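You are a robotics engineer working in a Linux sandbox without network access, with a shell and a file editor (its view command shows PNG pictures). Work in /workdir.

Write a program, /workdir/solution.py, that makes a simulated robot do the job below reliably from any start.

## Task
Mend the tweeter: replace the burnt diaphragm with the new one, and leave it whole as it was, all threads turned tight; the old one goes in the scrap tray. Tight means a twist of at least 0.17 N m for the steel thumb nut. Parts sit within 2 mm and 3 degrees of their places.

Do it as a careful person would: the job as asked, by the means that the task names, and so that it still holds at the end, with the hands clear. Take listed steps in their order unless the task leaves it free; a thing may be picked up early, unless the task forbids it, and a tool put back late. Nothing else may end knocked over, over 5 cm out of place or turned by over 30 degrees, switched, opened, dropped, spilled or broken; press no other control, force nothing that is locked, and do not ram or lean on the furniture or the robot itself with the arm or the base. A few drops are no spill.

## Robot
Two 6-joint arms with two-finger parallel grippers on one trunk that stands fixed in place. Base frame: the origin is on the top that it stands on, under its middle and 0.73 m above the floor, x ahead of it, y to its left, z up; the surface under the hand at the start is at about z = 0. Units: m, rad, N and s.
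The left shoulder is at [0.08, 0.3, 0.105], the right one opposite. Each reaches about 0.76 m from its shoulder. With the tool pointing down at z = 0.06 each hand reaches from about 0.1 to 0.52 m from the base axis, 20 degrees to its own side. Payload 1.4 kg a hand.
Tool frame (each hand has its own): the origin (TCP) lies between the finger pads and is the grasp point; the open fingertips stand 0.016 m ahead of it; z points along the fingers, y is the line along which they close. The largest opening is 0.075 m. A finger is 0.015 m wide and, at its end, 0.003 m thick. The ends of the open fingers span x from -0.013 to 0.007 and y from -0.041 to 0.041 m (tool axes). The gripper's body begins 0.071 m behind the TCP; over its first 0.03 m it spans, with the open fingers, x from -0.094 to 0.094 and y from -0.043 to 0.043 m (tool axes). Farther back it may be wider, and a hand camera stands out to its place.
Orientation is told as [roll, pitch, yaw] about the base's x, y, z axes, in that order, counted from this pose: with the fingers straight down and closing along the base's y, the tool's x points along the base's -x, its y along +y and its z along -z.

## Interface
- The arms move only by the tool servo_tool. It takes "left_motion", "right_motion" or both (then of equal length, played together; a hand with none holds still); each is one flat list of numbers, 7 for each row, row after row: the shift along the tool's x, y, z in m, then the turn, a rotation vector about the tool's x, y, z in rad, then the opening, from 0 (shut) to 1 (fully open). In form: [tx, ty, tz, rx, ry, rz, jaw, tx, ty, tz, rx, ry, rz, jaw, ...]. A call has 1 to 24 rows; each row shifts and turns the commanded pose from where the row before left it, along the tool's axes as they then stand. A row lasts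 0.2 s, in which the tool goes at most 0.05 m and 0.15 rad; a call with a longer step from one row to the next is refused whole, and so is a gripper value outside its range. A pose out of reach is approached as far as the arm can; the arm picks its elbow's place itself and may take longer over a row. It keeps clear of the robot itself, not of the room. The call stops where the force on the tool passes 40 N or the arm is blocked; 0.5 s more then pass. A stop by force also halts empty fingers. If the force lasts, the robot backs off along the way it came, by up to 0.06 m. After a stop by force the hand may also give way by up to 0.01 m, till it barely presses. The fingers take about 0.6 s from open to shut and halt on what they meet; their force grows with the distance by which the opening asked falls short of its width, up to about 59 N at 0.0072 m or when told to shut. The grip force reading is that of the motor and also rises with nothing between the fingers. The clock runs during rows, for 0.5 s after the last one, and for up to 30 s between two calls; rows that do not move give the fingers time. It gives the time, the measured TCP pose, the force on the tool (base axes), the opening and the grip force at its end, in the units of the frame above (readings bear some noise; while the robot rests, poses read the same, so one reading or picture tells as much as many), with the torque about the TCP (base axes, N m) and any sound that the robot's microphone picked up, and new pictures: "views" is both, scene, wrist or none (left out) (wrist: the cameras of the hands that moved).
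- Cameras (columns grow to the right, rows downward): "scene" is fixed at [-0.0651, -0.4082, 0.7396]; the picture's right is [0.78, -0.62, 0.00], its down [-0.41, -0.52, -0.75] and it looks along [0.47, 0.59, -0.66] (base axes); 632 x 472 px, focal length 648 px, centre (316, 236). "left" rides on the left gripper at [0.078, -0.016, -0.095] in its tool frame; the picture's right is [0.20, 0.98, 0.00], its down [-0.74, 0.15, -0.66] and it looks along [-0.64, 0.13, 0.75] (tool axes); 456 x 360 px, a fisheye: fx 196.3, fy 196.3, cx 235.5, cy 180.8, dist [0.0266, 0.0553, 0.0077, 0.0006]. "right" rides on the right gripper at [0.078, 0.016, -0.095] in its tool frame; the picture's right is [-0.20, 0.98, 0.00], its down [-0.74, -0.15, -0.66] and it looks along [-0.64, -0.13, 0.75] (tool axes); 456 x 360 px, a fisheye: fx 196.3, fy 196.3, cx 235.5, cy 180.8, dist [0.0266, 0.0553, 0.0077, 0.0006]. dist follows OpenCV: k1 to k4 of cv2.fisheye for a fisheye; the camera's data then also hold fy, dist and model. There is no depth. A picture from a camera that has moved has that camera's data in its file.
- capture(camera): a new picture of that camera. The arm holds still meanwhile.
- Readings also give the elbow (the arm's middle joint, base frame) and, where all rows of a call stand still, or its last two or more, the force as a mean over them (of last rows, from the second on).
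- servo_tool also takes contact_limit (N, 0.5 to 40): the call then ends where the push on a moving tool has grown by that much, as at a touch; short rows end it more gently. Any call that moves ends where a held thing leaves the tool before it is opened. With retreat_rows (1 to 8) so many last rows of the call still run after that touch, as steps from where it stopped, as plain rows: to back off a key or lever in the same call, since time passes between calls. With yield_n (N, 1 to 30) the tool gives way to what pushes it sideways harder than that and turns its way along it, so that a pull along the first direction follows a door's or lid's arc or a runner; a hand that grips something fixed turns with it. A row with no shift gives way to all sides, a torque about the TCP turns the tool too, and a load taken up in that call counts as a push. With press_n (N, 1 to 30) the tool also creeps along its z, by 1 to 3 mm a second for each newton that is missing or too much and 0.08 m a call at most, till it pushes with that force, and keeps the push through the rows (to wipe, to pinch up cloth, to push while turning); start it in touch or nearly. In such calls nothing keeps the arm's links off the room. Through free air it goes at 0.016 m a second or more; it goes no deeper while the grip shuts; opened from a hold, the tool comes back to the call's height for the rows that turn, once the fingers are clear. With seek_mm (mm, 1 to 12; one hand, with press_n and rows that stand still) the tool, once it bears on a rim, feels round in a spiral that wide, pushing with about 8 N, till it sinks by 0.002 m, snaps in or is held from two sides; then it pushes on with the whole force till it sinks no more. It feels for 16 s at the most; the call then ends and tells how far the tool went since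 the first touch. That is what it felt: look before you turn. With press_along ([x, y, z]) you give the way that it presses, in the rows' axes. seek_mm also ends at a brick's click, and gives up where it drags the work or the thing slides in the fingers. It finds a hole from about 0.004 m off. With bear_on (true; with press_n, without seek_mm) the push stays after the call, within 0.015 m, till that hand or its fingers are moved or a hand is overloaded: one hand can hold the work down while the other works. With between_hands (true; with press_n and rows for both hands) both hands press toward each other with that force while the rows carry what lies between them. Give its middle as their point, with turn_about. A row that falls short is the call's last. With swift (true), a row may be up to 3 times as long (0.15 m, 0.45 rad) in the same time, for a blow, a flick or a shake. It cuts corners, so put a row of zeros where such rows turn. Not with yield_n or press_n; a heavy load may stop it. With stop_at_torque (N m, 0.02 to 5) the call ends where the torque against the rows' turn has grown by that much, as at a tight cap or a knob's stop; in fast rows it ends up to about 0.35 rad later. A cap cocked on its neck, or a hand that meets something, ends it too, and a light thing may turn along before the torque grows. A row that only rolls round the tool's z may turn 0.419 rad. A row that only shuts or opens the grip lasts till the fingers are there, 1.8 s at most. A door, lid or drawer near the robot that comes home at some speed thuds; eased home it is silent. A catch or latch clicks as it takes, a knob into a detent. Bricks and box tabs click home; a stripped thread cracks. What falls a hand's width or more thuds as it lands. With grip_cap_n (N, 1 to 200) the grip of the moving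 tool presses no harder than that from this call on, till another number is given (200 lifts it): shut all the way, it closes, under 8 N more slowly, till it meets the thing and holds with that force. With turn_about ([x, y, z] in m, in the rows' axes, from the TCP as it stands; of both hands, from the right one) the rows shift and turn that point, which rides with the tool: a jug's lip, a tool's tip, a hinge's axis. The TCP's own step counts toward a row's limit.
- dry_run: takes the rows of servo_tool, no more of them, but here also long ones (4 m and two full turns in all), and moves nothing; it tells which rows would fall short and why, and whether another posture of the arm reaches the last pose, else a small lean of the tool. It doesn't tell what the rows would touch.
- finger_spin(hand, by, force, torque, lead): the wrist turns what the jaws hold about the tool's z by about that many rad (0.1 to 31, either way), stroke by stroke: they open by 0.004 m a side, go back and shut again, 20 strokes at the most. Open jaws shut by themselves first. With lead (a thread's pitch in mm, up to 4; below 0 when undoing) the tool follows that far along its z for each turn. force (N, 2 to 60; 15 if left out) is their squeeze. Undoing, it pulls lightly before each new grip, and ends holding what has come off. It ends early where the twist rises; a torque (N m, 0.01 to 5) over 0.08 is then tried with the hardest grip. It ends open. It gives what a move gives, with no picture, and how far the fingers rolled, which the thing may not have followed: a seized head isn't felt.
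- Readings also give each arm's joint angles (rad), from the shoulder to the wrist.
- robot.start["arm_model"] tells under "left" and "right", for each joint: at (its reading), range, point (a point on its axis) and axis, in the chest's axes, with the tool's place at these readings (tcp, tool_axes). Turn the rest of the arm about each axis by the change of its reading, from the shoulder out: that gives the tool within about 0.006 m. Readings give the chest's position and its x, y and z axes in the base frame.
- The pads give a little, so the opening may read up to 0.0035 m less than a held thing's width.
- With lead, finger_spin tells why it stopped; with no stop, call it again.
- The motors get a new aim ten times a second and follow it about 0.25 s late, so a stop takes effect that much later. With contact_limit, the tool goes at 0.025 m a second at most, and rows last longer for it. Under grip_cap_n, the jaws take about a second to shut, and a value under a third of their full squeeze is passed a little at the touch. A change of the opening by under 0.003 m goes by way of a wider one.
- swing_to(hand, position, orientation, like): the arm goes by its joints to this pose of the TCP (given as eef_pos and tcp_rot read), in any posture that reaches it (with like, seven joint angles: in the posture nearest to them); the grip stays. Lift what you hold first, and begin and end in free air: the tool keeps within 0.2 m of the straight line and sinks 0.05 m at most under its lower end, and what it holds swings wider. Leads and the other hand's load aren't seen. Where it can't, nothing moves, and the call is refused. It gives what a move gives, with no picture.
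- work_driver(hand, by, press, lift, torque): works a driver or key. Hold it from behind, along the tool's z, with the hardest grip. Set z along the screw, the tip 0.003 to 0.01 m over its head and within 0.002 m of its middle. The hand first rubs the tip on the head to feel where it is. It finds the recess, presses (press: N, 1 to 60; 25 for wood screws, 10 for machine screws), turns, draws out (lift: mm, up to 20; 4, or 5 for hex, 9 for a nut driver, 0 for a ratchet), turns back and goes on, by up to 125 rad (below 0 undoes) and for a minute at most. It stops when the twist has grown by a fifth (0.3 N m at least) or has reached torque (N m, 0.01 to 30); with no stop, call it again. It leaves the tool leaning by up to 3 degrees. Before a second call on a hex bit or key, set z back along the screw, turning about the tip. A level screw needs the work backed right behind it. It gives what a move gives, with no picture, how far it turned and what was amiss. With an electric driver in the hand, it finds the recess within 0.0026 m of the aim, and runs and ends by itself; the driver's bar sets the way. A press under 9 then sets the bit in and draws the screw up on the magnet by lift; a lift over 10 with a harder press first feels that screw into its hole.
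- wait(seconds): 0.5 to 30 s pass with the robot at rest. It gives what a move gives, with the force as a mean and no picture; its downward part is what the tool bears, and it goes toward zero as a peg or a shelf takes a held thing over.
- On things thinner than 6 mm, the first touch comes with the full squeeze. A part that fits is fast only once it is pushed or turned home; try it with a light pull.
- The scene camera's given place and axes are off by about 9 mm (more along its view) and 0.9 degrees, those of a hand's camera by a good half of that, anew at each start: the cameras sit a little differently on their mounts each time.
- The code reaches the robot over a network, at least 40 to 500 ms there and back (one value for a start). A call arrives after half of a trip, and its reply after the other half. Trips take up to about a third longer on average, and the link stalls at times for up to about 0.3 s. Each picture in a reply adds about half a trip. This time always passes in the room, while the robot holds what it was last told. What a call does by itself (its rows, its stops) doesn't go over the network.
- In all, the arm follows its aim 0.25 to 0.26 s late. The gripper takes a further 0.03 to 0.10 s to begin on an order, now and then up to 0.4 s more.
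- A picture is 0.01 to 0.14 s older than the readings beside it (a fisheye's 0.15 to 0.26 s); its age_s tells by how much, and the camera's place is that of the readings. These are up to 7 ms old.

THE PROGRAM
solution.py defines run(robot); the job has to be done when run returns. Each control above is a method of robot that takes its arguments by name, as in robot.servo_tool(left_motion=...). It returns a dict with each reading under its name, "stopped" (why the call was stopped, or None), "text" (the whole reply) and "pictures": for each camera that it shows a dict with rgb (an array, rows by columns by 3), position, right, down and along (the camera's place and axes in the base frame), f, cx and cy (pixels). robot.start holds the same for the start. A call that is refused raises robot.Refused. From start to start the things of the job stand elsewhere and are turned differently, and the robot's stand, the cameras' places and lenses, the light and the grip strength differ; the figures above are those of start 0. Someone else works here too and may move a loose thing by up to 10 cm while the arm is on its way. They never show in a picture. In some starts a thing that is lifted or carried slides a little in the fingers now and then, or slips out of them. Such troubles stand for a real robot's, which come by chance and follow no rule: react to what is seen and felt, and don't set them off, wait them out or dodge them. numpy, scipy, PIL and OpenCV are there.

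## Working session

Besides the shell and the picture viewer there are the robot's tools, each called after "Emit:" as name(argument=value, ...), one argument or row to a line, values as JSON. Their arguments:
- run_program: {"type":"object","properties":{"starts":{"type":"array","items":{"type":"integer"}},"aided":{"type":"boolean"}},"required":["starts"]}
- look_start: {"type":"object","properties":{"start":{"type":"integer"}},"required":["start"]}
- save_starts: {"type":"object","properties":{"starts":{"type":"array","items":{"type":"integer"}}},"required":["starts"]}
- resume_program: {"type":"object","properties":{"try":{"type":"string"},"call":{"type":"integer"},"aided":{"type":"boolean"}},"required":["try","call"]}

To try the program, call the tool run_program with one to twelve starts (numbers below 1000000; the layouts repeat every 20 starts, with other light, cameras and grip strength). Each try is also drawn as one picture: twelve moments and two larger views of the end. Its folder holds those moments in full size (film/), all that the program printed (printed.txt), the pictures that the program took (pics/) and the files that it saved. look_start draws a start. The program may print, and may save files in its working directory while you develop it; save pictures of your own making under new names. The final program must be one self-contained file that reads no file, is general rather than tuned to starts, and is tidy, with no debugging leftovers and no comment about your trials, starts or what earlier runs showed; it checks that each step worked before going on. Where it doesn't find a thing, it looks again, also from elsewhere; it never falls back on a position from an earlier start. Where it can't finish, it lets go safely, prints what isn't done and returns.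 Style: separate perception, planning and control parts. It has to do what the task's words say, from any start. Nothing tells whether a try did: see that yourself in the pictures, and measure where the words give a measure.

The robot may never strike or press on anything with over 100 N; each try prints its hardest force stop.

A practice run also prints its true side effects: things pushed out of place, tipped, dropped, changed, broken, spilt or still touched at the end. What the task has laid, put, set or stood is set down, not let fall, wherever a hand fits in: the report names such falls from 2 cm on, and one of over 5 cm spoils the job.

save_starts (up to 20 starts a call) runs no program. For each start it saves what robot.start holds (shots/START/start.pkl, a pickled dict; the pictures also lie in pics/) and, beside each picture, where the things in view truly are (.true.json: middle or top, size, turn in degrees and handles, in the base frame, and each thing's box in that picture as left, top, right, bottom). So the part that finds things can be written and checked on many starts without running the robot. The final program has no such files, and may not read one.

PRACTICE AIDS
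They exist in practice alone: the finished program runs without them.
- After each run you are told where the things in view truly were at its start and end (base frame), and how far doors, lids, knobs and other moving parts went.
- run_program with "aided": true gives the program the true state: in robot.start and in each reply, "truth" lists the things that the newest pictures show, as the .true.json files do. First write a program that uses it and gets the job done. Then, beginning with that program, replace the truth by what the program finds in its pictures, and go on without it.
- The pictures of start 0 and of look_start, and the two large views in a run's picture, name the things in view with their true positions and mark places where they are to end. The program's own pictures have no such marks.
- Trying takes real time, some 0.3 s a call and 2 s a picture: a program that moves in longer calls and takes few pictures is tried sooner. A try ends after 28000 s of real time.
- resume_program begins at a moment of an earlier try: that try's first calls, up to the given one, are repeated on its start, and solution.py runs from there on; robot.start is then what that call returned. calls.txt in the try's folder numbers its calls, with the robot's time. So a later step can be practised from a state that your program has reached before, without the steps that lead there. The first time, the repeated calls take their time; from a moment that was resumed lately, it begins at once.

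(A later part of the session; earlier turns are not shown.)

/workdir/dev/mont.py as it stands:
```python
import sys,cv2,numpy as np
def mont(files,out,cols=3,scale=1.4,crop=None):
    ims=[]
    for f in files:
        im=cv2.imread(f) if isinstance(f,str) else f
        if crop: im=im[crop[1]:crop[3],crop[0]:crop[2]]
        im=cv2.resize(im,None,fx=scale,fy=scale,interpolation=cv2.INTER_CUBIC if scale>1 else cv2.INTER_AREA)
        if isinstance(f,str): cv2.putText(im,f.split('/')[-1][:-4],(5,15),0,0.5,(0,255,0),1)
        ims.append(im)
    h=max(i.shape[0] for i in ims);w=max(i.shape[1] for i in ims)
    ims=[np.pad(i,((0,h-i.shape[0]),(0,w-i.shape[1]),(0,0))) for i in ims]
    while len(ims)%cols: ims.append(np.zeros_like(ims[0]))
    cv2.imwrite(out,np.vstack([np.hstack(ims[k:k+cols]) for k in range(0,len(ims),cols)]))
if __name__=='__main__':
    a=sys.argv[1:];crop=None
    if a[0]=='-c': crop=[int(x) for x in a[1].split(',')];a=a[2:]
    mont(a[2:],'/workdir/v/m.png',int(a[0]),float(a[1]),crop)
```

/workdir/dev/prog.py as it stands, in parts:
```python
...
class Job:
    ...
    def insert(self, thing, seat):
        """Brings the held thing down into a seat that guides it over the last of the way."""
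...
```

Emit:
run_program(
  starts=[103,104,105,106,107,108,109,110,111,112,113,114],
)

```text
start 103: the program ran to its end; ended at 866 s after 388 calls; force stops 0; side effects: none; picture: runs/024_start103/film.png
truly, at the start (base frame, m): new diaphragm middle [0.323, 0.304, 0.02], turned -152.0 degrees; rear cover middle [0.367, 0.065, 0.069], turned -90.0 degrees; steel thumb nut middle [0.41, 0.065, 0.089], turned -90.0 degrees; steel thumb nut middle [0.346, 0.102, 0.089], turned -90.0 degrees; steel thumb nut middle [0.346, 0.028, 0.089], turned -90.0 degrees; scrap tray top [0.387, -0.145, 0.015], turned -90.0 degrees; scrap tray middle [0.387, -0.145, 0.023], turned -90.0 degrees; horn tweeter magnet middle [0.367, 0.065, 0.049], turned -90.0 degrees; repair board middle [0.357, 0.065, 0.006], turned -90.0 degrees; flight case left latch middle [0.488, -0.617, -0.015], turned to 0.0 degrees (shut 0.0, open 70.0); tweeter leaflet middle [0.65, 0.032, 0.133], turned -86.0 degrees; cable reeler crank middle [0.306, 0.68, 0.312], turned to 0.0 degrees (shut 0.0, open 360.0)
truly, at the end (base frame, m): rear cover middle [0.367, 0.065, 0.069], turned -91.0 degrees; steel thumb nut middle [0.41, 0.065, 0.089], turned -77.0 degrees; steel thumb nut middle [0.346, 0.102, 0.089], turned 130.0 degrees; steel thumb nut middle [0.346, 0.028, 0.089], turned -146.0 degrees; burnt diaphragm middle [0.385, -0.142, 0.024], turned -120.0 degrees; scrap tray top [0.387, -0.145, 0.015], turned -90.0 degrees; horn tweeter magnet middle [0.367, 0.065, 0.049], turned -90.0 degrees; scrap tray middle [0.387, -0.145, 0.023], turned -90.0 degrees; repair board middle [0.357, 0.065, 0.006], turned -90.0 degrees; flight case left latch middle [0.488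, -0.617, -0.015], turned to 0.0 degrees (shut 0.0, open 70.0)
truly, parts that move: flight case left latch turns from 0 (shut) to 70 (open) degrees: 0 at the start, 0 to 0 on the way, 0 at the end; cable reeler crank turns from 0 (shut) to 360 (open) degrees: 0 at the start, 0 to 0 on the way, 0 at the end
The tweeter is mended.

start 104: the program ran to its end; ended at 873 s after 411 calls; force stops 0; side effects: none; picture: runs/024_start104/film.png
truly, at the start (base frame, m): new diaphragm middle [0.289, 0.307, 0.02], turned 58.0 degrees; rear cover middle [0.367, 0.065, 0.069], turned -90.0 degrees; steel thumb nut middle [0.41, 0.065, 0.089], turned -90.0 degrees; steel thumb nut middle [0.346, 0.102, 0.089], turned -90.0 degrees; steel thumb nut middle [0.346, 0.028, 0.089], turned -90.0 degrees; scrap tray top [0.387, -0.145, 0.015], turned -90.0 degrees; scrap tray middle [0.387, -0.145, 0.023], turned -90.0 degrees; horn tweeter magnet middle [0.367, 0.065, 0.049], turned -90.0 degrees; repair board middle [0.357, 0.065, 0.006], turned -90.0 degrees; tweeter leaflet middle [0.648, 0.067, 0.133], turned -88.0 degrees; flight case left latch middle [0.488, -0.617, -0.015], turned to 0.0 degrees (shut 0.0, open 70.0); cable reeler crank middle [0.306, 0.68, 0.312], turned to 0.0 degrees (shut 0.0, open 360.0)
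truly, at the end (base frame, m): rear cover middle [0.367, 0.065, 0.069], turned -90.0 degrees; steel thumb nut middle [0.41, 0.065, 0.089], turned -81.0 degrees; steel thumb nut middle [0.346, 0.102, 0.089], turned 160.0 degrees; steel thumb nut middle [0.346, 0.028, 0.089], turned 99.0 degrees; burnt diaphragm middle [0.388, -0.146, 0.024], turned -105.0 degrees; scrap tray top [0.387, -0.145, 0.015], turned -90.0 degrees; horn tweeter magnet middle [0.367, 0.065, 0.049], turned -90.0 degrees; repair board middle [0.357, 0.065, 0.006], turned -90.0 degrees; scrap tray middle [0.387, -0.145, 0.023], turned -90.0 degrees; flight case left latch middle [0.488, -0.617, -0.015], turned to 0.0 degrees (shut 0.0, open 70.0); tweeter leaflet middle [0.648, 0.067, 0.133], turned -88.0 degrees
truly, parts that move: flight case left latch turns from 0 (shut) to 70 (open) degrees: 0 at the start, 0 to 0 on the way, 0 at the end; cable reeler crank turns from 0 (shut) to 360 (open) degrees: 0 at the start, 0 to 0 on the way, 0 at the end
The tweeter is mended.

start 105: the program ran to its end; ended at 772 s after 411 calls; force stops 0; side effects: none; picture: runs/024_start105/film.png
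truly, at the start (base frame, m): new diaphragm middle [0.444, 0.229, 0.02], turned -90.0 degrees; rear cover middle [0.367, 0.065, 0.069], turned -90.0 degrees; steel thumb nut middle [0.41, 0.065, 0.089], turned -90.0 degrees; steel thumb nut middle [0.346, 0.102, 0.089], turned -90.0 degrees; steel thumb nut middle [0.346, 0.028, 0.089], turned -90.0 degrees; scrap tray top [0.387, -0.145, 0.015], turned -90.0 degrees; scrap tray middle [0.387, -0.145, 0.023], turned -90.0 degrees; horn tweeter magnet middle [0.367, 0.065, 0.049], turned -90.0 degrees; repair board middle [0.357, 0.065, 0.006], turned -90.0 degrees; tweeter leaflet middle [0.653, 0.088, 0.133], turned -94.0 degrees; flight case left latch middle [0.488, -0.617, -0.015], turned to 0.0 degrees (shut 0.0, open 70.0); cable reeler crank middle [0.306, 0.68, 0.312], turned to 0.0 degrees (shut 0.0, open 360.0)
truly, at the end (base frame, m): rear cover middle [0.367, 0.065, 0.069], turned -90.0 degrees; steel thumb nut middle [0.41, 0.065, 0.089], turned 163.0 degrees; steel thumb nut middle [0.346, 0.102, 0.089], turned 115.0 degrees; steel thumb nut middle [0.345, 0.028, 0.089], turned -41.0 degrees; burnt diaphragm middle [0.389, -0.146, 0.024], turned -121.0 degrees; scrap tray top [0.387, -0.145, 0.015], turned -90.0 degrees; horn tweeter magnet middle [0.367, 0.065, 0.049], turned -90.0 degrees; scrap tray middle [0.387, -0.145, 0.023], turned -90.0 degrees; repair board middle [0.357, 0.065, 0.006], turned -90.0 degrees; flight case left latch middle [0.488, -0.617, -0.015], turned to 0.0 degrees (shut 0.0, open 70.0)
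truly, parts that move: flight case left latch turns from 0 (shut) to 70 (open) degrees: 0 at the start, 0 to 0 on the way, 0 at the end; cable reeler crank turns from 0 (shut) to 360 (open) degrees: 0 at the start, 0 to 0 on the way, 0 at the end
thumb nut: the thumb nut is not where it was
The tweeter is mended.

start 106: the program ran to its end; ended at 960 s after 529 calls; force stops 0; side effects: none; picture: runs/024_start106/film.png
truly, at the start (base frame, m): new diaphragm middle [0.341, 0.202, 0.02], turned -81.0 degrees; rear cover middle [0.367, 0.065, 0.069], turned -90.0 degrees; steel thumb nut middle [0.41, 0.065, 0.089], turned -90.0 degrees; steel thumb nut middle [0.346, 0.102, 0.089], turned -90.0 degrees; steel thumb nut middle [0.346, 0.028, 0.089], turned -90.0 degrees; scrap tray top [0.387, -0.145, 0.015], turned -90.0 degrees; scrap tray middle [0.387, -0.145, 0.023], turned -90.0 degrees; horn tweeter magnet middle [0.367, 0.065, 0.049], turned -90.0 degrees; repair board middle [0.357, 0.065, 0.006], turned -90.0 degrees; tweeter leaflet middle [0.649, 0.128, 0.133], turned -89.0 degrees; flight case left latch middle [0.488, -0.617, -0.015], turned to 0.0 degrees (shut 0.0, open 70.0); cable reeler crank middle [0.306, 0.68, 0.312], turned to 0.0 degrees (shut 0.0, open 360.0)
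truly, at the end (base frame, m): rear cover middle [0.367, 0.065, 0.069], turned -90.0 degrees; steel thumb nut middle [0.41, 0.065, 0.089], turned -168.0 degrees; steel thumb nut middle [0.346, 0.102, 0.089], turned 138.0 degrees; steel thumb nut middle [0.346, 0.028, 0.089], turned -115.0 degrees; burnt diaphragm middle [0.39, -0.151, 0.024], turned -91.0 degrees; scrap tray top [0.387, -0.145, 0.015], turned -90.0 degrees; horn tweeter magnet middle [0.367, 0.065, 0.049], turned -90.0 degrees; repair board middle [0.357, 0.065, 0.006], turned -90.0 degrees; scrap tray middle [0.387, -0.145, 0.023], turned -90.0 degrees; flight case left latch middle [0.488, -0.617, -0.015], turned to 0.0 degrees (shut 0.0, open 70.0); tweeter leaflet middle [0.649, 0.128, 0.133], turned -89.0 degrees
truly, parts that move: flight case left latch turns from 0 (shut) to 70 (open) degrees: 0 at the start, 0 to 0 on the way, 0 at the end; cable reeler crank turns from 0 (shut) to 360 (open) degrees: 0 at the start, 0 to 0 on the way, 0 at the end
damper cap: the damper cap is not where it was
damper cap: the damper cap is not where it was
damper cap: it does not sit in its place
thumb nut: it does not go down into its seat
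The tweeter is mended.

start 107: the program ran to its end; ended at 1022 s after 473 calls; force stops 0; side effects: none; picture: runs/024_start107/film.png
truly, at the start (base frame, m): new diaphragm middle [0.444, 0.231, 0.02], turned 12.0 degrees; rear cover middle [0.367, 0.065, 0.069], turned -90.0 degrees; steel thumb nut middle [0.41, 0.065, 0.089], turned -90.0 degrees; steel thumb nut middle [0.346, 0.102, 0.089], turned -90.0 degrees; steel thumb nut middle [0.346, 0.028, 0.089], turned -90.0 degrees; scrap tray top [0.387, -0.145, 0.015], turned -90.0 degrees; scrap tray middle [0.387, -0.145, 0.023], turned -90.0 degrees; horn tweeter magnet middle [0.367, 0.065, 0.049], turned -90.0 degrees; repair board middle [0.357, 0.065, 0.006], turned -90.0 degrees; flight case left latch middle [0.488, -0.617, -0.015], turned to 0.0 degrees (shut 0.0, open 70.0); tweeter leaflet middle [0.641, 0.0, 0.133], turned -88.0 degrees; cable reeler crank middle [0.306, 0.68, 0.312], turned to 0.0 degrees (shut 0.0, open 360.0)
truly, at the end (base frame, m): rear cover middle [0.367, 0.065, 0.069], turned -90.0 degrees; steel thumb nut middle [0.41, 0.065, 0.089], turned -46.0 degrees; steel thumb nut middle [0.346, 0.102, 0.089], turned 135.0 degrees; steel thumb nut middle [0.346, 0.028, 0.089], turned -50.0 degrees; burnt diaphragm middle [0.389, -0.145, 0.024], turned -121.0 degrees; scrap tray top [0.387, -0.145, 0.015], turned -90.0 degrees; horn tweeter magnet middle [0.367, 0.065, 0.049], turned -90.0 degrees; scrap tray middle [0.387, -0.145, 0.023], turned -90.0 degrees; repair board middle [0.357, 0.065, 0.006], turned -90.0 degrees; flight case left latch middle [0.488, -0.617, -0.015], turned to 0.0 degrees (shut 0.0, open 70.0)
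truly, parts that move: flight case left latch turns from 0 (shut) to 70 (open) degrees: 0 at the start, 0 to 0 on the way, 0 at the end; cable reeler crank turns from 0 (shut) to 360 (open) degrees: 0 at the start, 0 to 0 on the way, 0 at the end
thumb nut: it slipped from the fingers
damper cap: the damper cap is not where it was
The tweeter is mended.

start 108: the program ran to its end; ended at 854 s after 392 calls; force stops 0; side effects: none; picture: runs/024_start108/film.png
truly, at the start (base frame, m): new diaphragm middle [0.282, 0.272, 0.02], turned 47.0 degrees; rear cover middle [0.367, 0.065, 0.069], turned -90.0 degrees; steel thumb nut middle [0.41, 0.065, 0.089], turned -90.0 degrees; steel thumb nut middle [0.346, 0.102, 0.089], turned -90.0 degrees; steel thumb nut middle [0.346, 0.028, 0.089], turned -90.0 degrees; scrap tray top [0.387, -0.145, 0.015], turned -90.0 degrees; scrap tray middle [0.387, -0.145, 0.023], turned -90.0 degrees; horn tweeter magnet middle [0.367, 0.065, 0.049], turned -90.0 degrees; repair board middle [0.357, 0.065, 0.006], turned -90.0 degrees; tweeter leaflet middle [0.641, 0.103, 0.133], turned -92.0 degrees; flight case left latch middle [0.488, -0.617, -0.015], turned to 0.0 degrees (shut 0.0, open 70.0); cable reeler crank middle [0.306, 0.68, 0.312], turned to 0.0 degrees (shut 0.0, open 360.0)
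truly, at the end (base frame, m): rear cover middle [0.367, 0.064, 0.069], turned -91.0 degrees; steel thumb nut middle [0.41, 0.065, 0.089], turned -48.0 degrees; steel thumb nut middle [0.346, 0.102, 0.089], turned 132.0 degrees; steel thumb nut middle [0.345, 0.028, 0.089], turned -113.0 degrees; burnt diaphragm middle [0.387, -0.145, 0.024], turned -120.0 degrees; scrap tray top [0.387, -0.145, 0.015], turned -90.0 degrees; horn tweeter magnet middle [0.367, 0.065, 0.049], turned -90.0 degrees; scrap tray middle [0.387, -0.145, 0.023], turned -90.0 degrees; repair board middle [0.357, 0.065, 0.006], turned -90.0 degrees; flight case left latch middle [0.488, -0.617, -0.015], turned to 0.0 degrees (shut 0.0, open 70.0); tweeter leaflet middle [0.641, 0.103, 0.133], turned -92.0 degrees
truly, parts that move: flight case left latch turns from 0 (shut) to 70 (open) degrees: 0 at the start, 0 to 0 on the way, 0 at the end; cable reeler crank turns from 0 (shut) to 360 (open) degrees: 0 at the start, 0 to 0 on the way, 0 at the end
The tweeter is mended.

start 109: the program ran to its end; ended at 1199 s after 733 calls; force stops 0; side effects: none; picture: runs/024_start109/film.png
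truly, at the start (base frame, m): new diaphragm middle [0.33, 0.186, 0.02], turned 95.0 degrees; rear cover middle [0.367, 0.065, 0.069], turned -90.0 degrees; steel thumb nut middle [0.41, 0.065, 0.089], turned -90.0 degrees; steel thumb nut middle [0.346, 0.102, 0.089], turned -90.0 degrees; steel thumb nut middle [0.346, 0.028, 0.089], turned -90.0 degrees; scrap tray top [0.387, -0.145, 0.015], turned -90.0 degrees; scrap tray middle [0.387, -0.145, 0.023], turned -90.0 degrees; horn tweeter magnet middle [0.367, 0.065, 0.049], turned -90.0 degrees; repair board middle [0.357, 0.065, 0.006], turned -90.0 degrees; flight case left latch middle [0.488, -0.617, -0.015], turned to 0.0 degrees (shut 0.0, open 70.0); tweeter leaflet middle [0.653, 0.0, 0.133], turned -92.0 degrees; cable reeler crank middle [0.306, 0.68, 0.312], turned to 0.0 degrees (shut 0.0, open 360.0)
truly, at the end (base frame, m): rear cover middle [0.367, 0.064, 0.069], turned -90.0 degrees; steel thumb nut middle [0.41, 0.064, 0.089], turned -106.0 degrees; steel thumb nut middle [0.346, 0.102, 0.089], turned 114.0 degrees; steel thumb nut middle [0.346, 0.027, 0.089], turned 98.0 degrees; burnt diaphragm middle [0.388, -0.149, 0.024], turned -120.0 degrees; scrap tray top [0.387, -0.145, 0.015], turned -90.0 degrees; horn tweeter magnet middle [0.367, 0.064, 0.049], turned -90.0 degrees; repair board middle [0.357, 0.065, 0.006], turned -90.0 degrees; scrap tray middle [0.387, -0.145, 0.023], turned -90.0 degrees; flight case left latch middle [0.488, -0.617, -0.015], turned to 0.0 degrees (shut 0.0, open 70.0)
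truly, parts that move: flight case left latch turns from 0 (shut) to 70 (open) degrees: 0 at the start, 0 to 0 on the way, 0 at the end; cable reeler crank turns from 0 (shut) to 360 (open) degrees: 0 at the start, 0 to 0 on the way, 0 at the end
rear cover: it slipped from the fingers
damper cap: it has slid in the fingers
rear cover: it does not find its seat
rear cover: it has slid in the fingers
rear cover: it does not find its seat
rear cover: it does not find its seat
rear cover: the rear cover is not where it was
The tweeter is mended.

start 110: the program ran to its end; ended at 904 s after 457 calls; force stops 0; side effects: none; picture: runs/024_start110/film.png
truly, at the start (base frame, m): new diaphragm middle [0.432, 0.174, 0.02], turned 45.0 degrees; rear cover middle [0.367, 0.065, 0.069], turned -90.0 degrees; steel thumb nut middle [0.41, 0.065, 0.089], turned -90.0 degrees; steel thumb nut middle [0.346, 0.102, 0.089], turned -90.0 degrees; steel thumb nut middle [0.346, 0.028, 0.089], turned -90.0 degrees; scrap tray top [0.36, -0.068, 0.015], turned -173.0 degrees; horn tweeter magnet middle [0.367, 0.065, 0.049], turned -90.0 degrees; scrap tray middle [0.36, -0.068, 0.023], turned -173.0 degrees; repair board middle [0.357, 0.065, 0.006], turned -90.0 degrees; tweeter leaflet middle [0.638, 0.132, 0.133], turned -91.0 degrees; flight case left latch middle [0.488, -0.617, -0.015], turned to 0.0 degrees (shut 0.0, open 70.0)
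truly, at the end (base frame, m): rear cover middle [0.367, 0.065, 0.069], turned -90.0 degrees; steel thumb nut middle [0.41, 0.064, 0.089], turned -76.0 degrees; steel thumb nut middle [0.346, 0.102, 0.089], turned 164.0 degrees; steel thumb nut middle [0.345, 0.028, 0.089], turned -171.0 degrees; burnt diaphragm middle [0.359, -0.068, 0.024], turned -165.0 degrees; scrap tray top [0.36, -0.068, 0.015], turned -173.0 degrees; horn tweeter magnet middle [0.367, 0.065, 0.049], turned -90.0 degrees; repair board middle [0.357, 0.065, 0.006], turned -90.0 degrees; scrap tray middle [0.36, -0.068, 0.023], turned -173.0 degrees; flight case left latch middle [0.488, -0.617, -0.015], turned to 0.0 degrees (shut 0.0, open 70.0); tweeter leaflet middle [0.638, 0.132, 0.133], turned -91.0 degrees
truly, parts that move: flight case left latch turns from 0 (shut) to 70 (open) degrees: 0 at the start, 0 to 0 on the way, 0 at the end
thumb nut: the thumb nut is not where it was
The tweeter is mended.

start 111: the program ran to its end; ended at 871 s after 413 calls; force stops 0; side effects: none; picture: runs/024_start111/film.png
truly, at the start (base frame, m): new diaphragm middle [0.359, 0.278, 0.02], turned 99.0 degrees; rear cover middle [0.367, 0.065, 0.069], turned -90.0 degrees; steel thumb nut middle [0.41, 0.065, 0.089], turned -90.0 degrees; steel thumb nut middle [0.346, 0.102, 0.089], turned -90.0 degrees; steel thumb nut middle [0.346, 0.028, 0.089], turned -90.0 degrees; scrap tray top [0.372, -0.068, 0.015], turned 2.0 degrees; horn tweeter magnet middle [0.367, 0.065, 0.049], turned -90.0 degrees; scrap tray middle [0.372, -0.068, 0.023], turned 2.0 degrees; repair board middle [0.357, 0.065, 0.006], turned -90.0 degrees; tweeter leaflet middle [0.641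, 0.075, 0.133], turned -90.0 degrees; flight case left latch middle [0.488, -0.617, -0.015], turned to 0.0 degrees (shut 0.0, open 70.0); cable reeler crank middle [0.306, 0.68, 0.312], turned to 0.0 degrees (shut 0.0, open 360.0)
truly, at the end (base frame, m): rear cover middle [0.366, 0.064, 0.069], turned 29.0 degrees; steel thumb nut middle [0.41, 0.064, 0.089], turned -144.0 degrees; steel thumb nut middle [0.345, 0.102, 0.089], turned 145.0 degrees; steel thumb nut middle [0.345, 0.027, 0.089], turned -89.0 degrees; burnt diaphragm middle [0.37, -0.071, 0.024], turned 165.0 degrees; scrap tray top [0.372, -0.068, 0.015], turned 2.0 degrees; horn tweeter magnet middle [0.367, 0.064, 0.049], turned -91.0 degrees; repair board middle [0.357, 0.065, 0.006], turned -90.0 degrees; scrap tray middle [0.372, -0.068, 0.023], turned 2.0 degrees; flight case left latch middle [0.488, -0.617, -0.015], turned to 0.0 degrees (shut 0.0, open 70.0); tweeter leaflet middle [0.641, 0.075, 0.133], turned -90.0 degrees
truly, parts that move: flight case left latch turns from 0 (shut) to 70 (open) degrees: 0 at the start, 0 to 0 on the way, 0 at the end; cable reeler crank turns from 0 (shut) to 360 (open) degrees: 0 at the start, 0 to 0 on the way, 0 at the end
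rear cover: it slipped from the fingers
The tweeter is mended.

start 112: the program ran to its end; ended at 830 s after 399 calls; force stops 0; side effects: none; picture: runs/024_start112/film.png
truly, at the start (base frame, m): new diaphragm middle [0.45, 0.185, 0.02], turned -172.0 degrees; rear cover middle [0.367, 0.065, 0.069], turned -90.0 degrees; steel thumb nut middle [0.41, 0.065, 0.089], turned -90.0 degrees; steel thumb nut middle [0.346, 0.102, 0.089], turned -90.0 degrees; steel thumb nut middle [0.346, 0.028, 0.089], turned -90.0 degrees; scrap tray top [0.387, -0.145, 0.015], turned -90.0 degrees; scrap tray middle [0.387, -0.145, 0.023], turned -90.0 degrees; horn tweeter magnet middle [0.367, 0.065, 0.049], turned -90.0 degrees; repair board middle [0.357, 0.065, 0.006], turned -90.0 degrees; tweeter leaflet middle [0.646, 0.04, 0.133], turned -91.0 degrees; flight case left latch middle [0.488, -0.617, -0.015], turned to 0.0 degrees (shut 0.0, open 70.0)
truly, at the end (base frame, m): rear cover middle [0.367, 0.065, 0.069], turned -91.0 degrees; steel thumb nut middle [0.41, 0.065, 0.089], turned -167.0 degrees; steel thumb nut middle [0.346, 0.102, 0.089], turned 176.0 degrees; steel thumb nut middle [0.346, 0.028, 0.089], turned 45.0 degrees; burnt diaphragm middle [0.39, -0.146, 0.024], turned -81.0 degrees; scrap tray top [0.387, -0.145, 0.015], turned -90.0 degrees; horn tweeter magnet middle [0.367, 0.065, 0.049], turned -90.0 degrees; repair board middle [0.357, 0.065, 0.006], turned -90.0 degrees; scrap tray middle [0.387, -0.145, 0.023], turned -90.0 degrees; flight case left latch middle [0.488, -0.617, -0.015], turned to 0.0 degrees (shut 0.0, open 70.0)
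truly, parts that move: flight case left latch turns from 0 (shut) to 70 (open) degrees: 0 at the start, 0 to 0 on the way, 0 at the end
damper cap: the damper cap is not where it was
The tweeter is mended.

start 113: the program ran to its end; ended at 786 s after 395 calls; force stops 0; side effects: none; picture: runs/024_start113/film.png
truly, at the start (base frame, m): new diaphragm middle [0.406, 0.217, 0.02], turned -97.0 degrees; rear cover middle [0.367, 0.065, 0.069], turned -90.0 degrees; steel thumb nut middle [0.41, 0.065, 0.089], turned -90.0 degrees; steel thumb nut middle [0.346, 0.102, 0.089], turned -90.0 degrees; steel thumb nut middle [0.346, 0.028, 0.089], turned -90.0 degrees; scrap tray top [0.387, -0.145, 0.015], turned -90.0 degrees; scrap tray middle [0.387, -0.145, 0.023], turned -90.0 degrees; horn tweeter magnet middle [0.367, 0.065, 0.049], turned -90.0 degrees; repair board middle [0.357, 0.065, 0.006], turned -90.0 degrees; tweeter leaflet middle [0.649, 0.06, 0.133], turned -93.0 degrees; flight case left latch middle [0.488, -0.617, -0.015], turned to 0.0 degrees (shut 0.0, open 70.0); cable reeler crank middle [0.306, 0.68, 0.312], turned to 0.0 degrees (shut 0.0, open 360.0)
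truly, at the end (base frame, m): rear cover middle [0.367, 0.065, 0.069], turned -90.0 degrees; steel thumb nut middle [0.41, 0.065, 0.089], turned 162.0 degrees; steel thumb nut middle [0.346, 0.102, 0.089], turned 161.0 degrees; steel thumb nut middle [0.345, 0.028, 0.089], turned -112.0 degrees; burnt diaphragm middle [0.388, -0.149, 0.024], turned -121.0 degrees; scrap tray top [0.387, -0.145, 0.015], turned -90.0 degrees; horn tweeter magnet middle [0.367, 0.065, 0.049], turned -90.0 degrees; scrap tray middle [0.387, -0.145, 0.023], turned -90.0 degrees; repair board middle [0.357, 0.065, 0.006], turned -90.0 degrees; flight case left latch middle [0.488, -0.617, -0.015], turned to 0.0 degrees (shut 0.0, open 70.0)
truly, parts that move: flight case left latch turns from 0 (shut) to 70 (open) degrees: 0 at the start, 0 to 0 on the way, 0 at the end; cable reeler crank turns from 0 (shut) to 360 (open) degrees: 0 at the start, 0 to 0 on the way, 0 at the end
The tweeter is mended.

start 114: the program ran to its end; ended at 800 s after 398 calls; force stops 0; side effects: none; picture: runs/024_start114/film.png
truly, at the start (base frame, m): new diaphragm middle [0.448, 0.276, 0.02], turned -44.0 degrees; rear cover middle [0.367, 0.065, 0.069], turned -90.0 degrees; steel thumb nut middle [0.41, 0.065, 0.089], turned -90.0 degrees; steel thumb nut middle [0.346, 0.102, 0.089], turned -90.0 degrees; steel thumb nut middle [0.346, 0.028, 0.089], turned -90.0 degrees; scrap tray top [0.387, -0.145, 0.015], turned -90.0 degrees; scrap tray middle [0.387, -0.145, 0.023], turned -90.0 degrees; horn tweeter magnet middle [0.367, 0.065, 0.049], turned -90.0 degrees; repair board middle [0.357, 0.065, 0.006], turned -90.0 degrees; tweeter leaflet middle [0.653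, 0.097, 0.133], turned -85.0 degrees; flight case left latch middle [0.488, -0.617, -0.015], turned to 0.0 degrees (shut 0.0, open 70.0); cable reeler crank middle [0.306, 0.68, 0.312], turned to 0.0 degrees (shut 0.0, open 360.0)
truly, at the end (base frame, m): rear cover middle [0.367, 0.065, 0.069], turned -90.0 degrees; steel thumb nut middle [0.41, 0.065, 0.089], turned -125.0 degrees; steel thumb nut middle [0.346, 0.102, 0.089], turned 176.0 degrees; steel thumb nut middle [0.346, 0.028, 0.089], turned -112.0 degrees; burnt diaphragm middle [0.39, -0.147, 0.024], turned -105.0 degrees; scrap tray top [0.387, -0.145, 0.015], turned -90.0 degrees; horn tweeter magnet middle [0.367, 0.065, 0.049], turned -90.0 degrees; repair board middle [0.357, 0.065, 0.006], turned -90.0 degrees; scrap tray middle [0.387, -0.145, 0.023], turned -90.0 degrees; flight case left latch middle [0.488, -0.617, -0.015], turned to 0.0 degrees (shut 0.0, open 70.0); tweeter leaflet middle [0.653, 0.097, 0.133], turned -85.0 degrees
truly, parts that move: flight case left latch turns from 0 (shut) to 70 (open) degrees: 0 at the start, 0 to 0 on the way, 0 at the end; cable reeler crank turns from 0 (shut) to 360 (open) degrees: 0 at the start, 0 to 0 on the way, 0 at the end
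The tweeter is mended.
```

View /workdir/runs/024_start109/film.png

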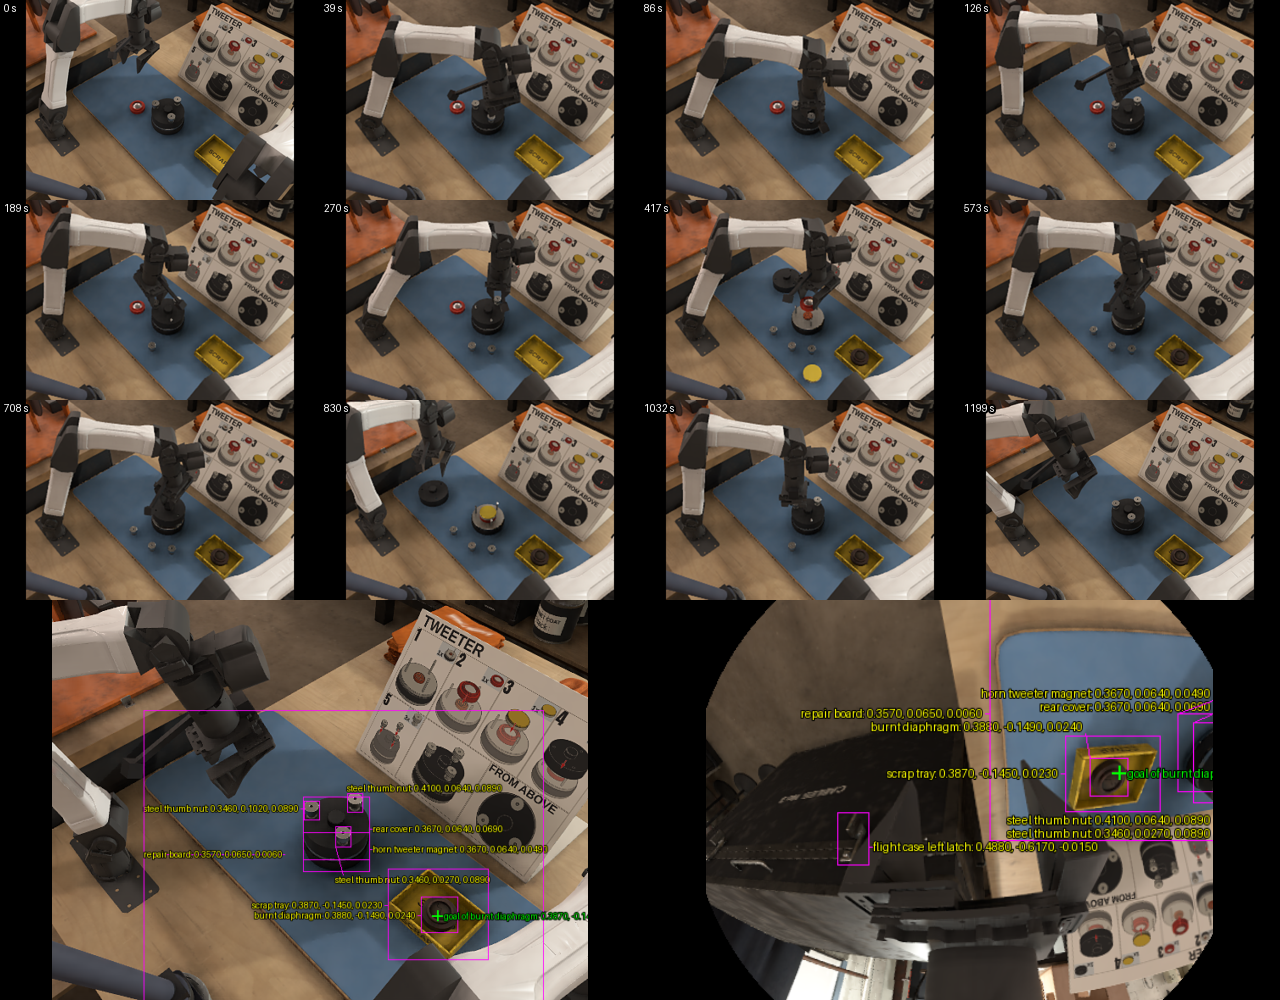

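```bash
cd /workdir; ls runs/024_start109 runs/024_start109/film | head -40; ls runs/024_start109/pics | wc -l; ls runs/024_start109/pics | head -5; sed -n 1,12p runs/024_start109/calls.txt | cut -c1-220; grep -c torque runs/024_start109/calls.txt; cat dev/res.sh; cat dev/pics.py
```

```text
runs/024_start109:
calls.txt
film
film.png
pics
printed.txt
solution.py

runs/024_start109/film:
00_0s.png
01_39s.png
02_86s.png
03_126s.png
04_189s.png
05_270s.png
06_417s.png
07_573s.png
08_708s.png
09_830s.png
10_1032s.png
11_1199s.png
350
000_left.json
000_left.png
000_right.json
000_right.png
000_scene.json
1 1.4 s servo_tool
2 4.0 s servo_tool
3 4.2 s capture
4 6.8 s servo_tool
5 6.9 s capture
6 9.8 s servo_tool
7 9.9 s capture
8 12.4 s servo_tool
9 12.5 s capture
10 15.1 s servo_tool
11 15.3 s capture
12 19.0 s servo_tool
0
#!/bin/bash
# res.sh RUN N [stop step] : writes a stub that goes on from a saved state
cat > /workdir/solution.py <<F
import sys; sys.path.insert(0,'/workdir/dev'); import wrap
def run(robot):
    def hook(P,r,say,err):
        P.Job.survey=lambda job: wrap.restore(P,r,job,'$1',$2)
        nxt=P.Job.next_step;n=[0]
        def next_step(s):
            due=nxt(s);n[0]+=1
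            if due and (n[0]>${4:-14} or due[0].__name__=='${3:-none}' and n[0]>2): say('ENOUGH',due[0].__name__,due[1].kind.name);return None
            return due
        P.Job.next_step=next_step
    wrap.go(robot,resume=('$1',0),hook=hook)
F
"""pics.py run:n,n run:n ... [box=..] [cols=..]"""
import sys;sys.path.insert(0,'/workdir/dev')
import cv2,numpy as np
from rec import load
from mont import mont
box=(0,0,456,360);cols=4;o=[];W=1500
for a in sys.argv[1:]:
    if a.startswith('box='): box=[int(x) for x in a[4:].split(',')]
    if a.startswith('cols='): cols=int(a[5:])
    if a.startswith('w='): W=int(a[2:])
for a in sys.argv[1:]:
    if '=' in a: continue
    run,ns=a.split(':');L=load(run.replace('.','_start'))
    for n in ns.split(','):
        n=min((i for i in range(len(L)) if L[i][2].get('pictures')),key=lambda i:abs(i-int(n)-0.1));im=list(L[int(n)][2]['pictures'].values())[0]['rgb'][box[1]:box[3],box[0]:box[2],::-1].astype(float);k=W//cols/im.shape[1]
        im=cv2.resize((255*(im/255)**0.8).astype(np.uint8),None,fx=k,fy=k,interpolation=cv2.INTER_CUBIC);cv2.putText(im,f'{run}:{n}',(5,15),0,0.5,(0,255,0),1);o.append(im)
mont(o,'/workdir/v/m.png',cols,1.0)
```

```bash
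cd /workdir; cat > dev/upics.py <<'E'
"""upics.py RUN t0 t1 every [box=..] [cols=..]: hand pictures of an unaided run between two times"""
import sys,glob;sys.path.insert(0,'/workdir/dev')
import cv2,numpy as np
from mont import mont
run=sys.argv[1].replace('.','_start');t0,t1,ev=float(sys.argv[2]),float(sys.argv[3]),int(sys.argv[4]);box=(0,0,456,360);cols=5
for a in sys.argv[5:]:
    if a.startswith('box='): box=[int(x) for x in a[4:].split(',')]
    if a.startswith('cols='): cols=int(a[5:])
caps=[(int(l.split()[0]),float(l.split()[1])) for l in open(f'/workdir/runs/{run}/calls.txt') if 'capture' in l]
files=sorted(glob.glob(f'/workdir/runs/{run}/pics/*_left.png'))[1:]
print(len(caps),len(files));o=[]
for (n,t),f in [(c,f) for c,f in zip(caps,files) if t0<=c[1]<=t1][::ev]:
    im=cv2.imread(f)[box[1]:box[3],box[0]:box[2]].astype(float);k=1500//cols/im.shape[1]
    im=cv2.resize((255*(im/255)**0.7).astype(np.uint8),None,fx=k,fy=k,interpolation=cv2.INTER_CUBIC);cv2.putText(im,f'#{n} {t:.0f}s',(5,15),0,0.5,(0,255,0),1);o.append(im)
print(len(o));mont(o,'/workdir/v/m.png',cols,1.0)
E
python3 dev/upics.py 024.109 510 870 3 box=100,40,380,280 cols=6
```

```text
172 172
23
```

View /workdir/v/m.png

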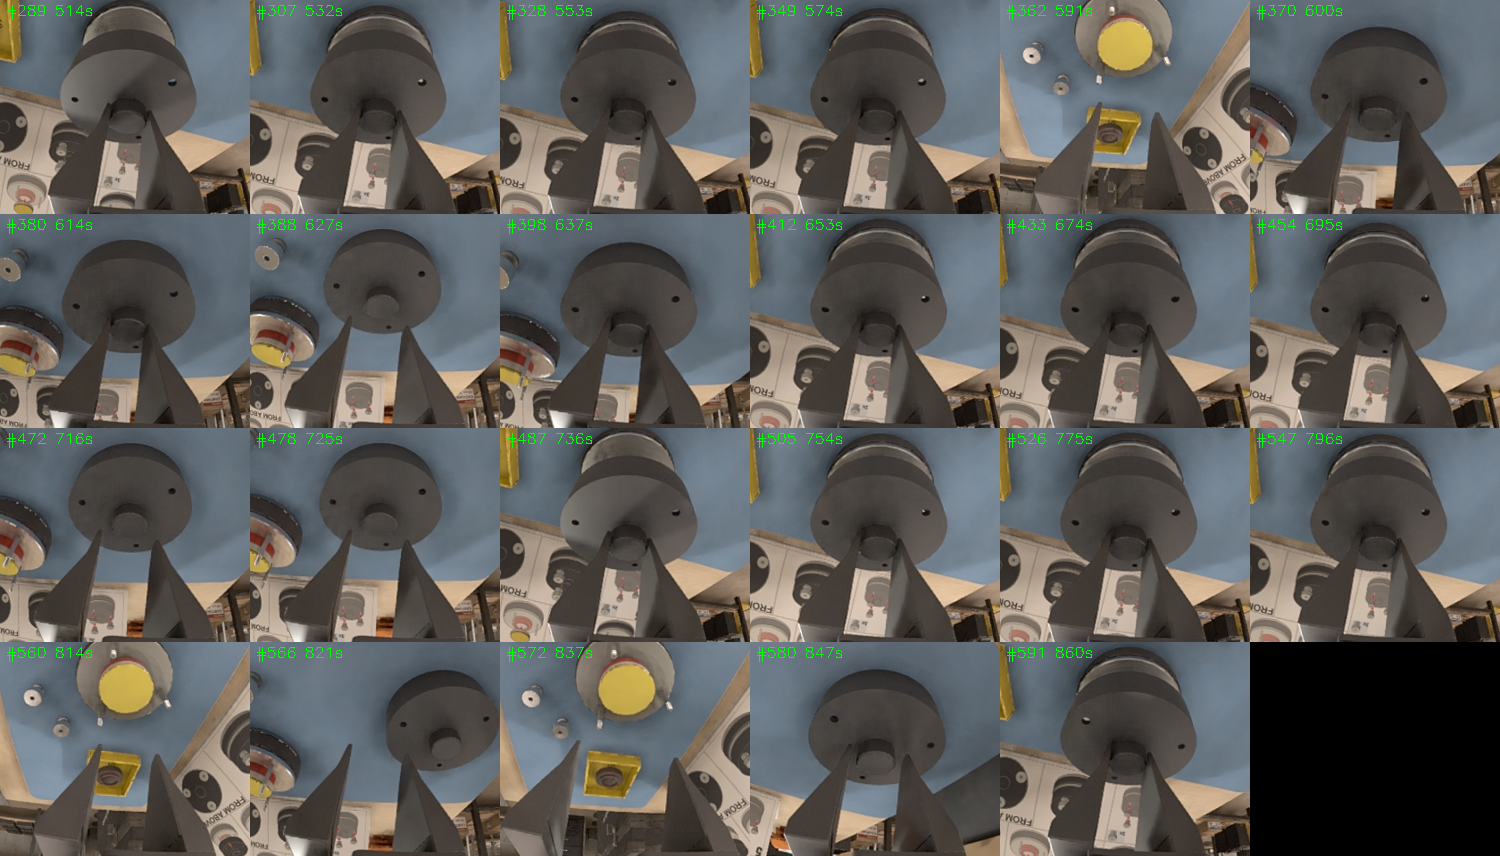

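```bash
cd /workdir; python3 dev/upics.py 024.109 275 345 1 cols=5; cat runs/024_start109/pics/100_left.json 2>/dev/null | head -c 600; ls runs/024_start109/pics | sed -n 7,14p
```

```text
172 172
13
003_left.json
003_left.png
006_left.json
006_left.png
008_left.json
008_left.png
011_left.json
011_left.png
```

View /workdir/v/m.png

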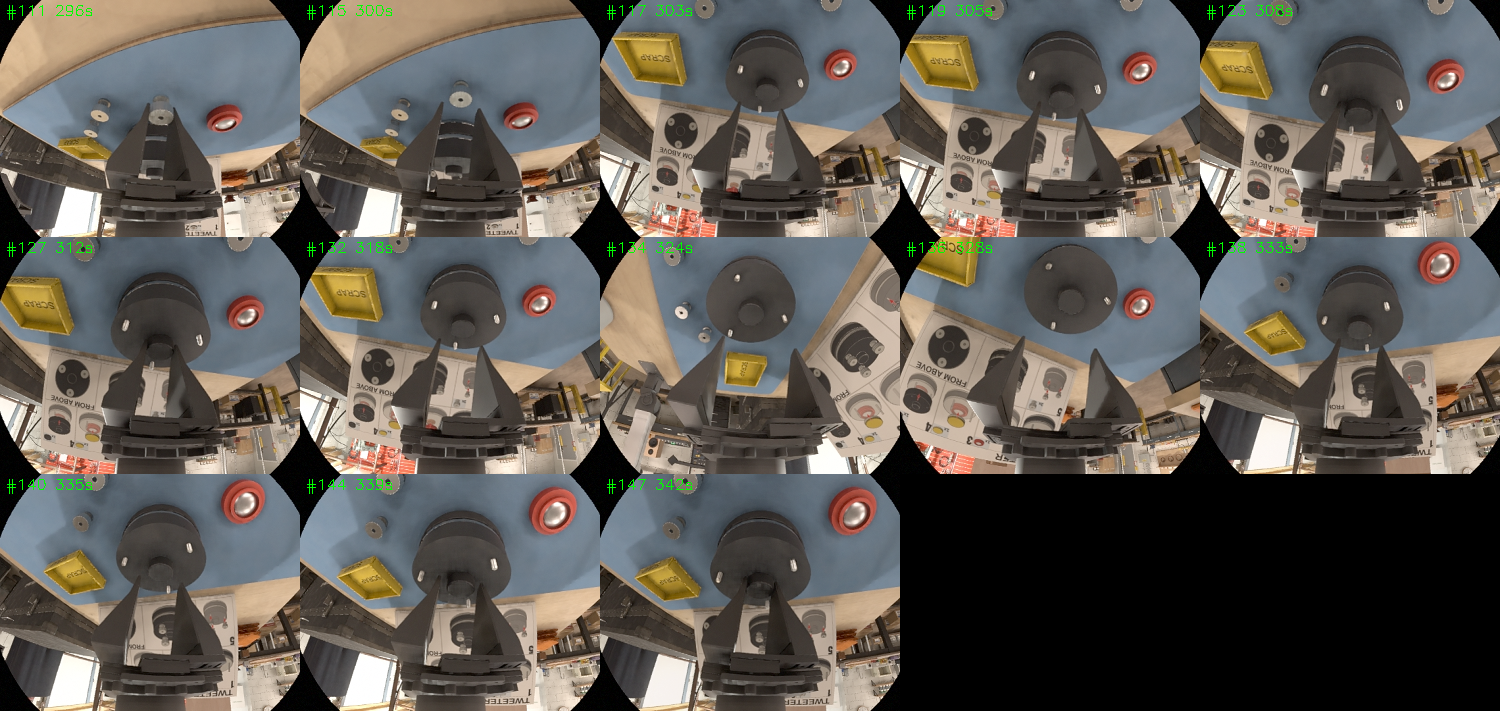

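```bash
cd /workdir; python3 dev/upics.py 024.106 425 575 2 cols=6; cat dev/t_cov.py; cat dev/off.py
```

```text
137 137
18
import sys,time;sys.path.insert(0,'/workdir/dev')
from off import *
def show(pl,h,t,op):
    j=pl.linkage.home.copy();j[0]=pl.linkage.bearing(h[:3,3]);j=pl.calibration.joints(h,j)[0]
    return '(%3.0f,%3.0f,%3.0f) d%5.2f %s c%3.0f r%2.0f j%s'%(*(h[:3,3]*1000),np.arctan2(h[1,2],h[0,2]),'LOW' if P.is_low(h) else 'top',1000*P.clearance(h,P.fingers(op),pl.obstacles(t)),100*pl.room(h),j[3:].round(1))
def chain(job,t):
    pl=job.planner;a=job.arm
    for i in range(3):
        t0=time.time();h=pl.grip(t);o=show(pl,h,t,0.041);R0=pl.route(pl.overviews()[0],P.shifted(h,-0.045*h[:3,2]),None)
        if P.is_low(h): t.put(P.between_pads(h));h=P.shifted(h,P.UP*(0.011-t.bottom));t.put(P.between_pads(h))
        a.pose=h;t.put(t.pose,a)
        p=pl.parking(t);h2=p@P.inverse(t.local);R=pl.route(P.shifted(h,P.UP*0.014),P.shifted(h2,P.UP*0.015),t);t.put(p)
        print('    ',o,'->',show(pl,h2,t,0.041),'az%5.2f'%t.axis[2],'route r%2.0f r%2.0f n%d z%.0f'%(100*min(pl.room(x) for x in R0),100*min(pl.room(x) for x in R),len(R),1000*max(x[2,3] for x in R)),'%.1fs'%(time.time()-t0))
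        if t.axis[2]>0.8: break
for run,n in (('021_start96',169),('021_start82',158)):
  for tilt in (0,-0.38):
   for place in ((0.3,0.2),(0.27,-0.04),(0.45,0.3)):
    job,L=state(run,n);t=job.scene.things[0];job.scene.things[6].put(job.scene.seat(P.NEW),job.scene.magnet)
    for o in job.scene.things:
        if o is not t and o.carrier is None and P.apart(o.foot,place)<o.kind.radius+0.055: o.put(P.upright(0.46,0.12+0.03*np.random.rand(),0.011))
    t.put(P.resting(P.COVER,P.turn((0,tilt,0))@P.UPSIDE_DOWN,np.r_[place,0.011]));t.lost=False;del L
    try: chain(job,t)
    except P.Trouble as e: print('   TROUBLE',e)
"""offline access to a saved state: P,job=state('012_start10',199)"""
import sys,types,pickle;sys.path.insert(0,'/workdir/dev')
import numpy as np,build,wrap
from rec import load
np.set_printoptions(precision=3,suppress=True,linewidth=170)
P=types.ModuleType('prog');sys.modules['prog']=P;exec(compile(build.source(),'prog','exec'),P.__dict__)
class Null:
    def write(s,*a): pass
class R:
    f=Null()
    def note(s,r): pass
def state(run,n):
    L=load(run);r=R();r.start=L[0][2];job=P.Job(r);wrap.restore(P,r,job,run,n);return job,L
```

View /workdir/v/m.png

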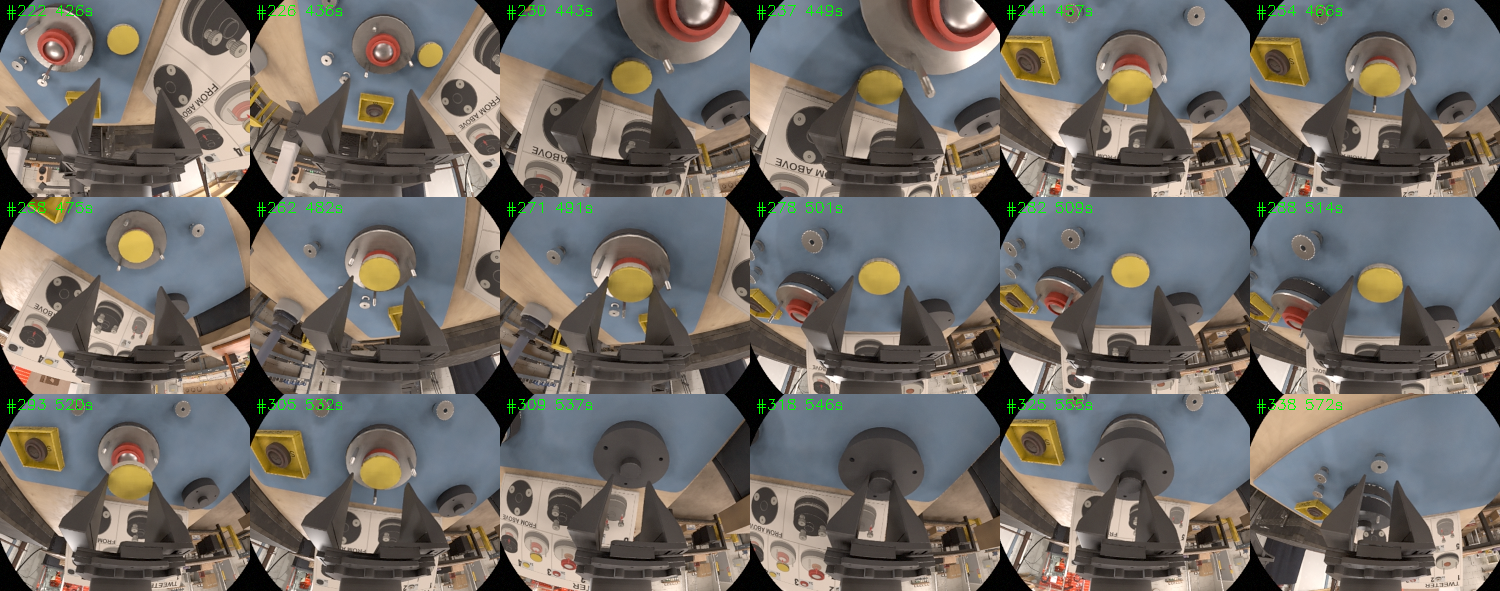

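```bash
cd /workdir; cat dev/t_ident2.py; ls runs/*/calls.pkl | tr '\n' ' '; sed -n '/^def restore/,$p' dev/wrap.py
```

```text
"""re-runs every identify of the given runs offline"""
from views import *
import re,time
def cases(run):
    for l in open(f'/workdir/runs/{run}/sum.txt'):
        m=re.match(r'#(\d+) ident (.*) guess (\S+) (\S+) (\S+)',l)
        if m: yield int(m[1]),m[2],np.array([float(x) for x in m.groups()[2:]])/1000,l
def main(pats,kinds):
  for run in runs(*pats):
    V=None
    for n,name,g,l in cases(run):
        if not any(k in name for k in kinds): continue
        V=V or views(run);i=[d['n'] for d in V].index(n);(v0,_),(v1,s)=scene(V[i-1]),scene(V[i]);t0=time.time()
        p=s.identify([v0,v1],P.Thing(K[name],P.upright(*g)))
        c=g if p is None else P.Thing(K[name],p).middle
        tc,x=min(truth(V[i],name),key=lambda t:P.norm(t[0]-c))
        print(run[-2:],n,name,'true tilt',x['tilt'],'NONE d%.0f'%(1000*P.apart(tc,c)) if p is None else 'tilt %.0f e%s'%(np.degrees(np.arccos(np.clip(p[2,2],-1,1))),((c-tc)*1000).round(1)),'%.1fs'%(time.time()-t0))
if __name__=='__main__': main(sys.argv[1].split(','),sys.argv[2].split(','))
runs/004_start0/calls.pkl runs/005_start0/calls.pkl runs/006_start0/calls.pkl runs/006_start1/calls.pkl runs/006_start13/calls.pkl runs/006_start5/calls.pkl runs/007_start0/calls.pkl runs/007_start2/calls.pkl runs/007_start3/calls.pkl runs/007_start6/calls.pkl runs/009_start10/calls.pkl runs/009_start11/calls.pkl runs/009_start12/calls.pkl runs/009_start14/calls.pkl runs/009_start15/calls.pkl runs/009_start16/calls.pkl runs/009_start17/calls.pkl runs/009_start18/calls.pkl runs/009_start4/calls.pkl runs/009_start7/calls.pkl runs/009_start8/calls.pkl runs/009_start9/calls.pkl runs/010_start0/calls.pkl runs/010_start10/calls.pkl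 runs/010_start14/calls.pkl runs/010_start18/calls.pkl runs/012_start10/calls.pkl runs/013_start24/calls.pkl runs/014_start42/calls.pkl runs/015_start60/calls.pkl runs/015_start61/calls.pkl runs/015_start62/calls.pkl runs/015_start63/calls.pkl runs/015_start68/calls.pkl runs/015_start69/calls.pkl runs/017_start84/calls.pkl runs/017_start85/calls.pkl runs/017_start86/calls.pkl runs/017_start88/calls.pkl runs/018_start88/calls.pkl runs/021_start82/calls.pkl runs/021_start96/calls.pkl runs/023_start96/calls.pkl def restore(P,r,job,run,n):
    """Gives a fresh job the beliefs that an earlier try had after call n."""
    from rec import load
    D=pickle.load(open(f'/workdir/runs/{run}/state{n}.pkl','rb'));L=load(run)[:n+1];sc=job.scene;c=sc.calibration;a=job.arm
    for nm,kw,rep in L[1:]: pickle.dump((nm,kw,rep),r.f);r.note(rep)
    r.n=n;r.old=[];c.state,c.covariance=D['state'],D['cov'];sc.board=D['board'];sc.magnet=P.Thing(P.MAGNET,D['magnet']);sc.stud_turns=D['turns']
    a.note([x[2] for x in L if 'left_opening' in x[2]][-1]);a.command,a.asked=D['command'],D['asked']
    K={k.name:k for k in (P.COVER,P.CAP,P.BURNT,P.NUT,P.NEW,P.TRAY)}
    for name,local,carrier,lost in D['things']:
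        t=sc.add(K[name],local);t.carrier=carrier;t.lost=lost
        if carrier=='arm': a.load=t;a.width=t.kind.width
        if t.kind is P.TRAY: sc.tray=t
    T=sc.things;job.parts=[T[2],T[6],T[1],T[0]]+T[3:6];job.done={t for t,d in zip(T,D.get('done',[])) if d}
    for t in sc.things: t.carrier={None:None,'magnet':sc.magnet,'arm':a,'tray':sc.tray}[t.carrier]
```

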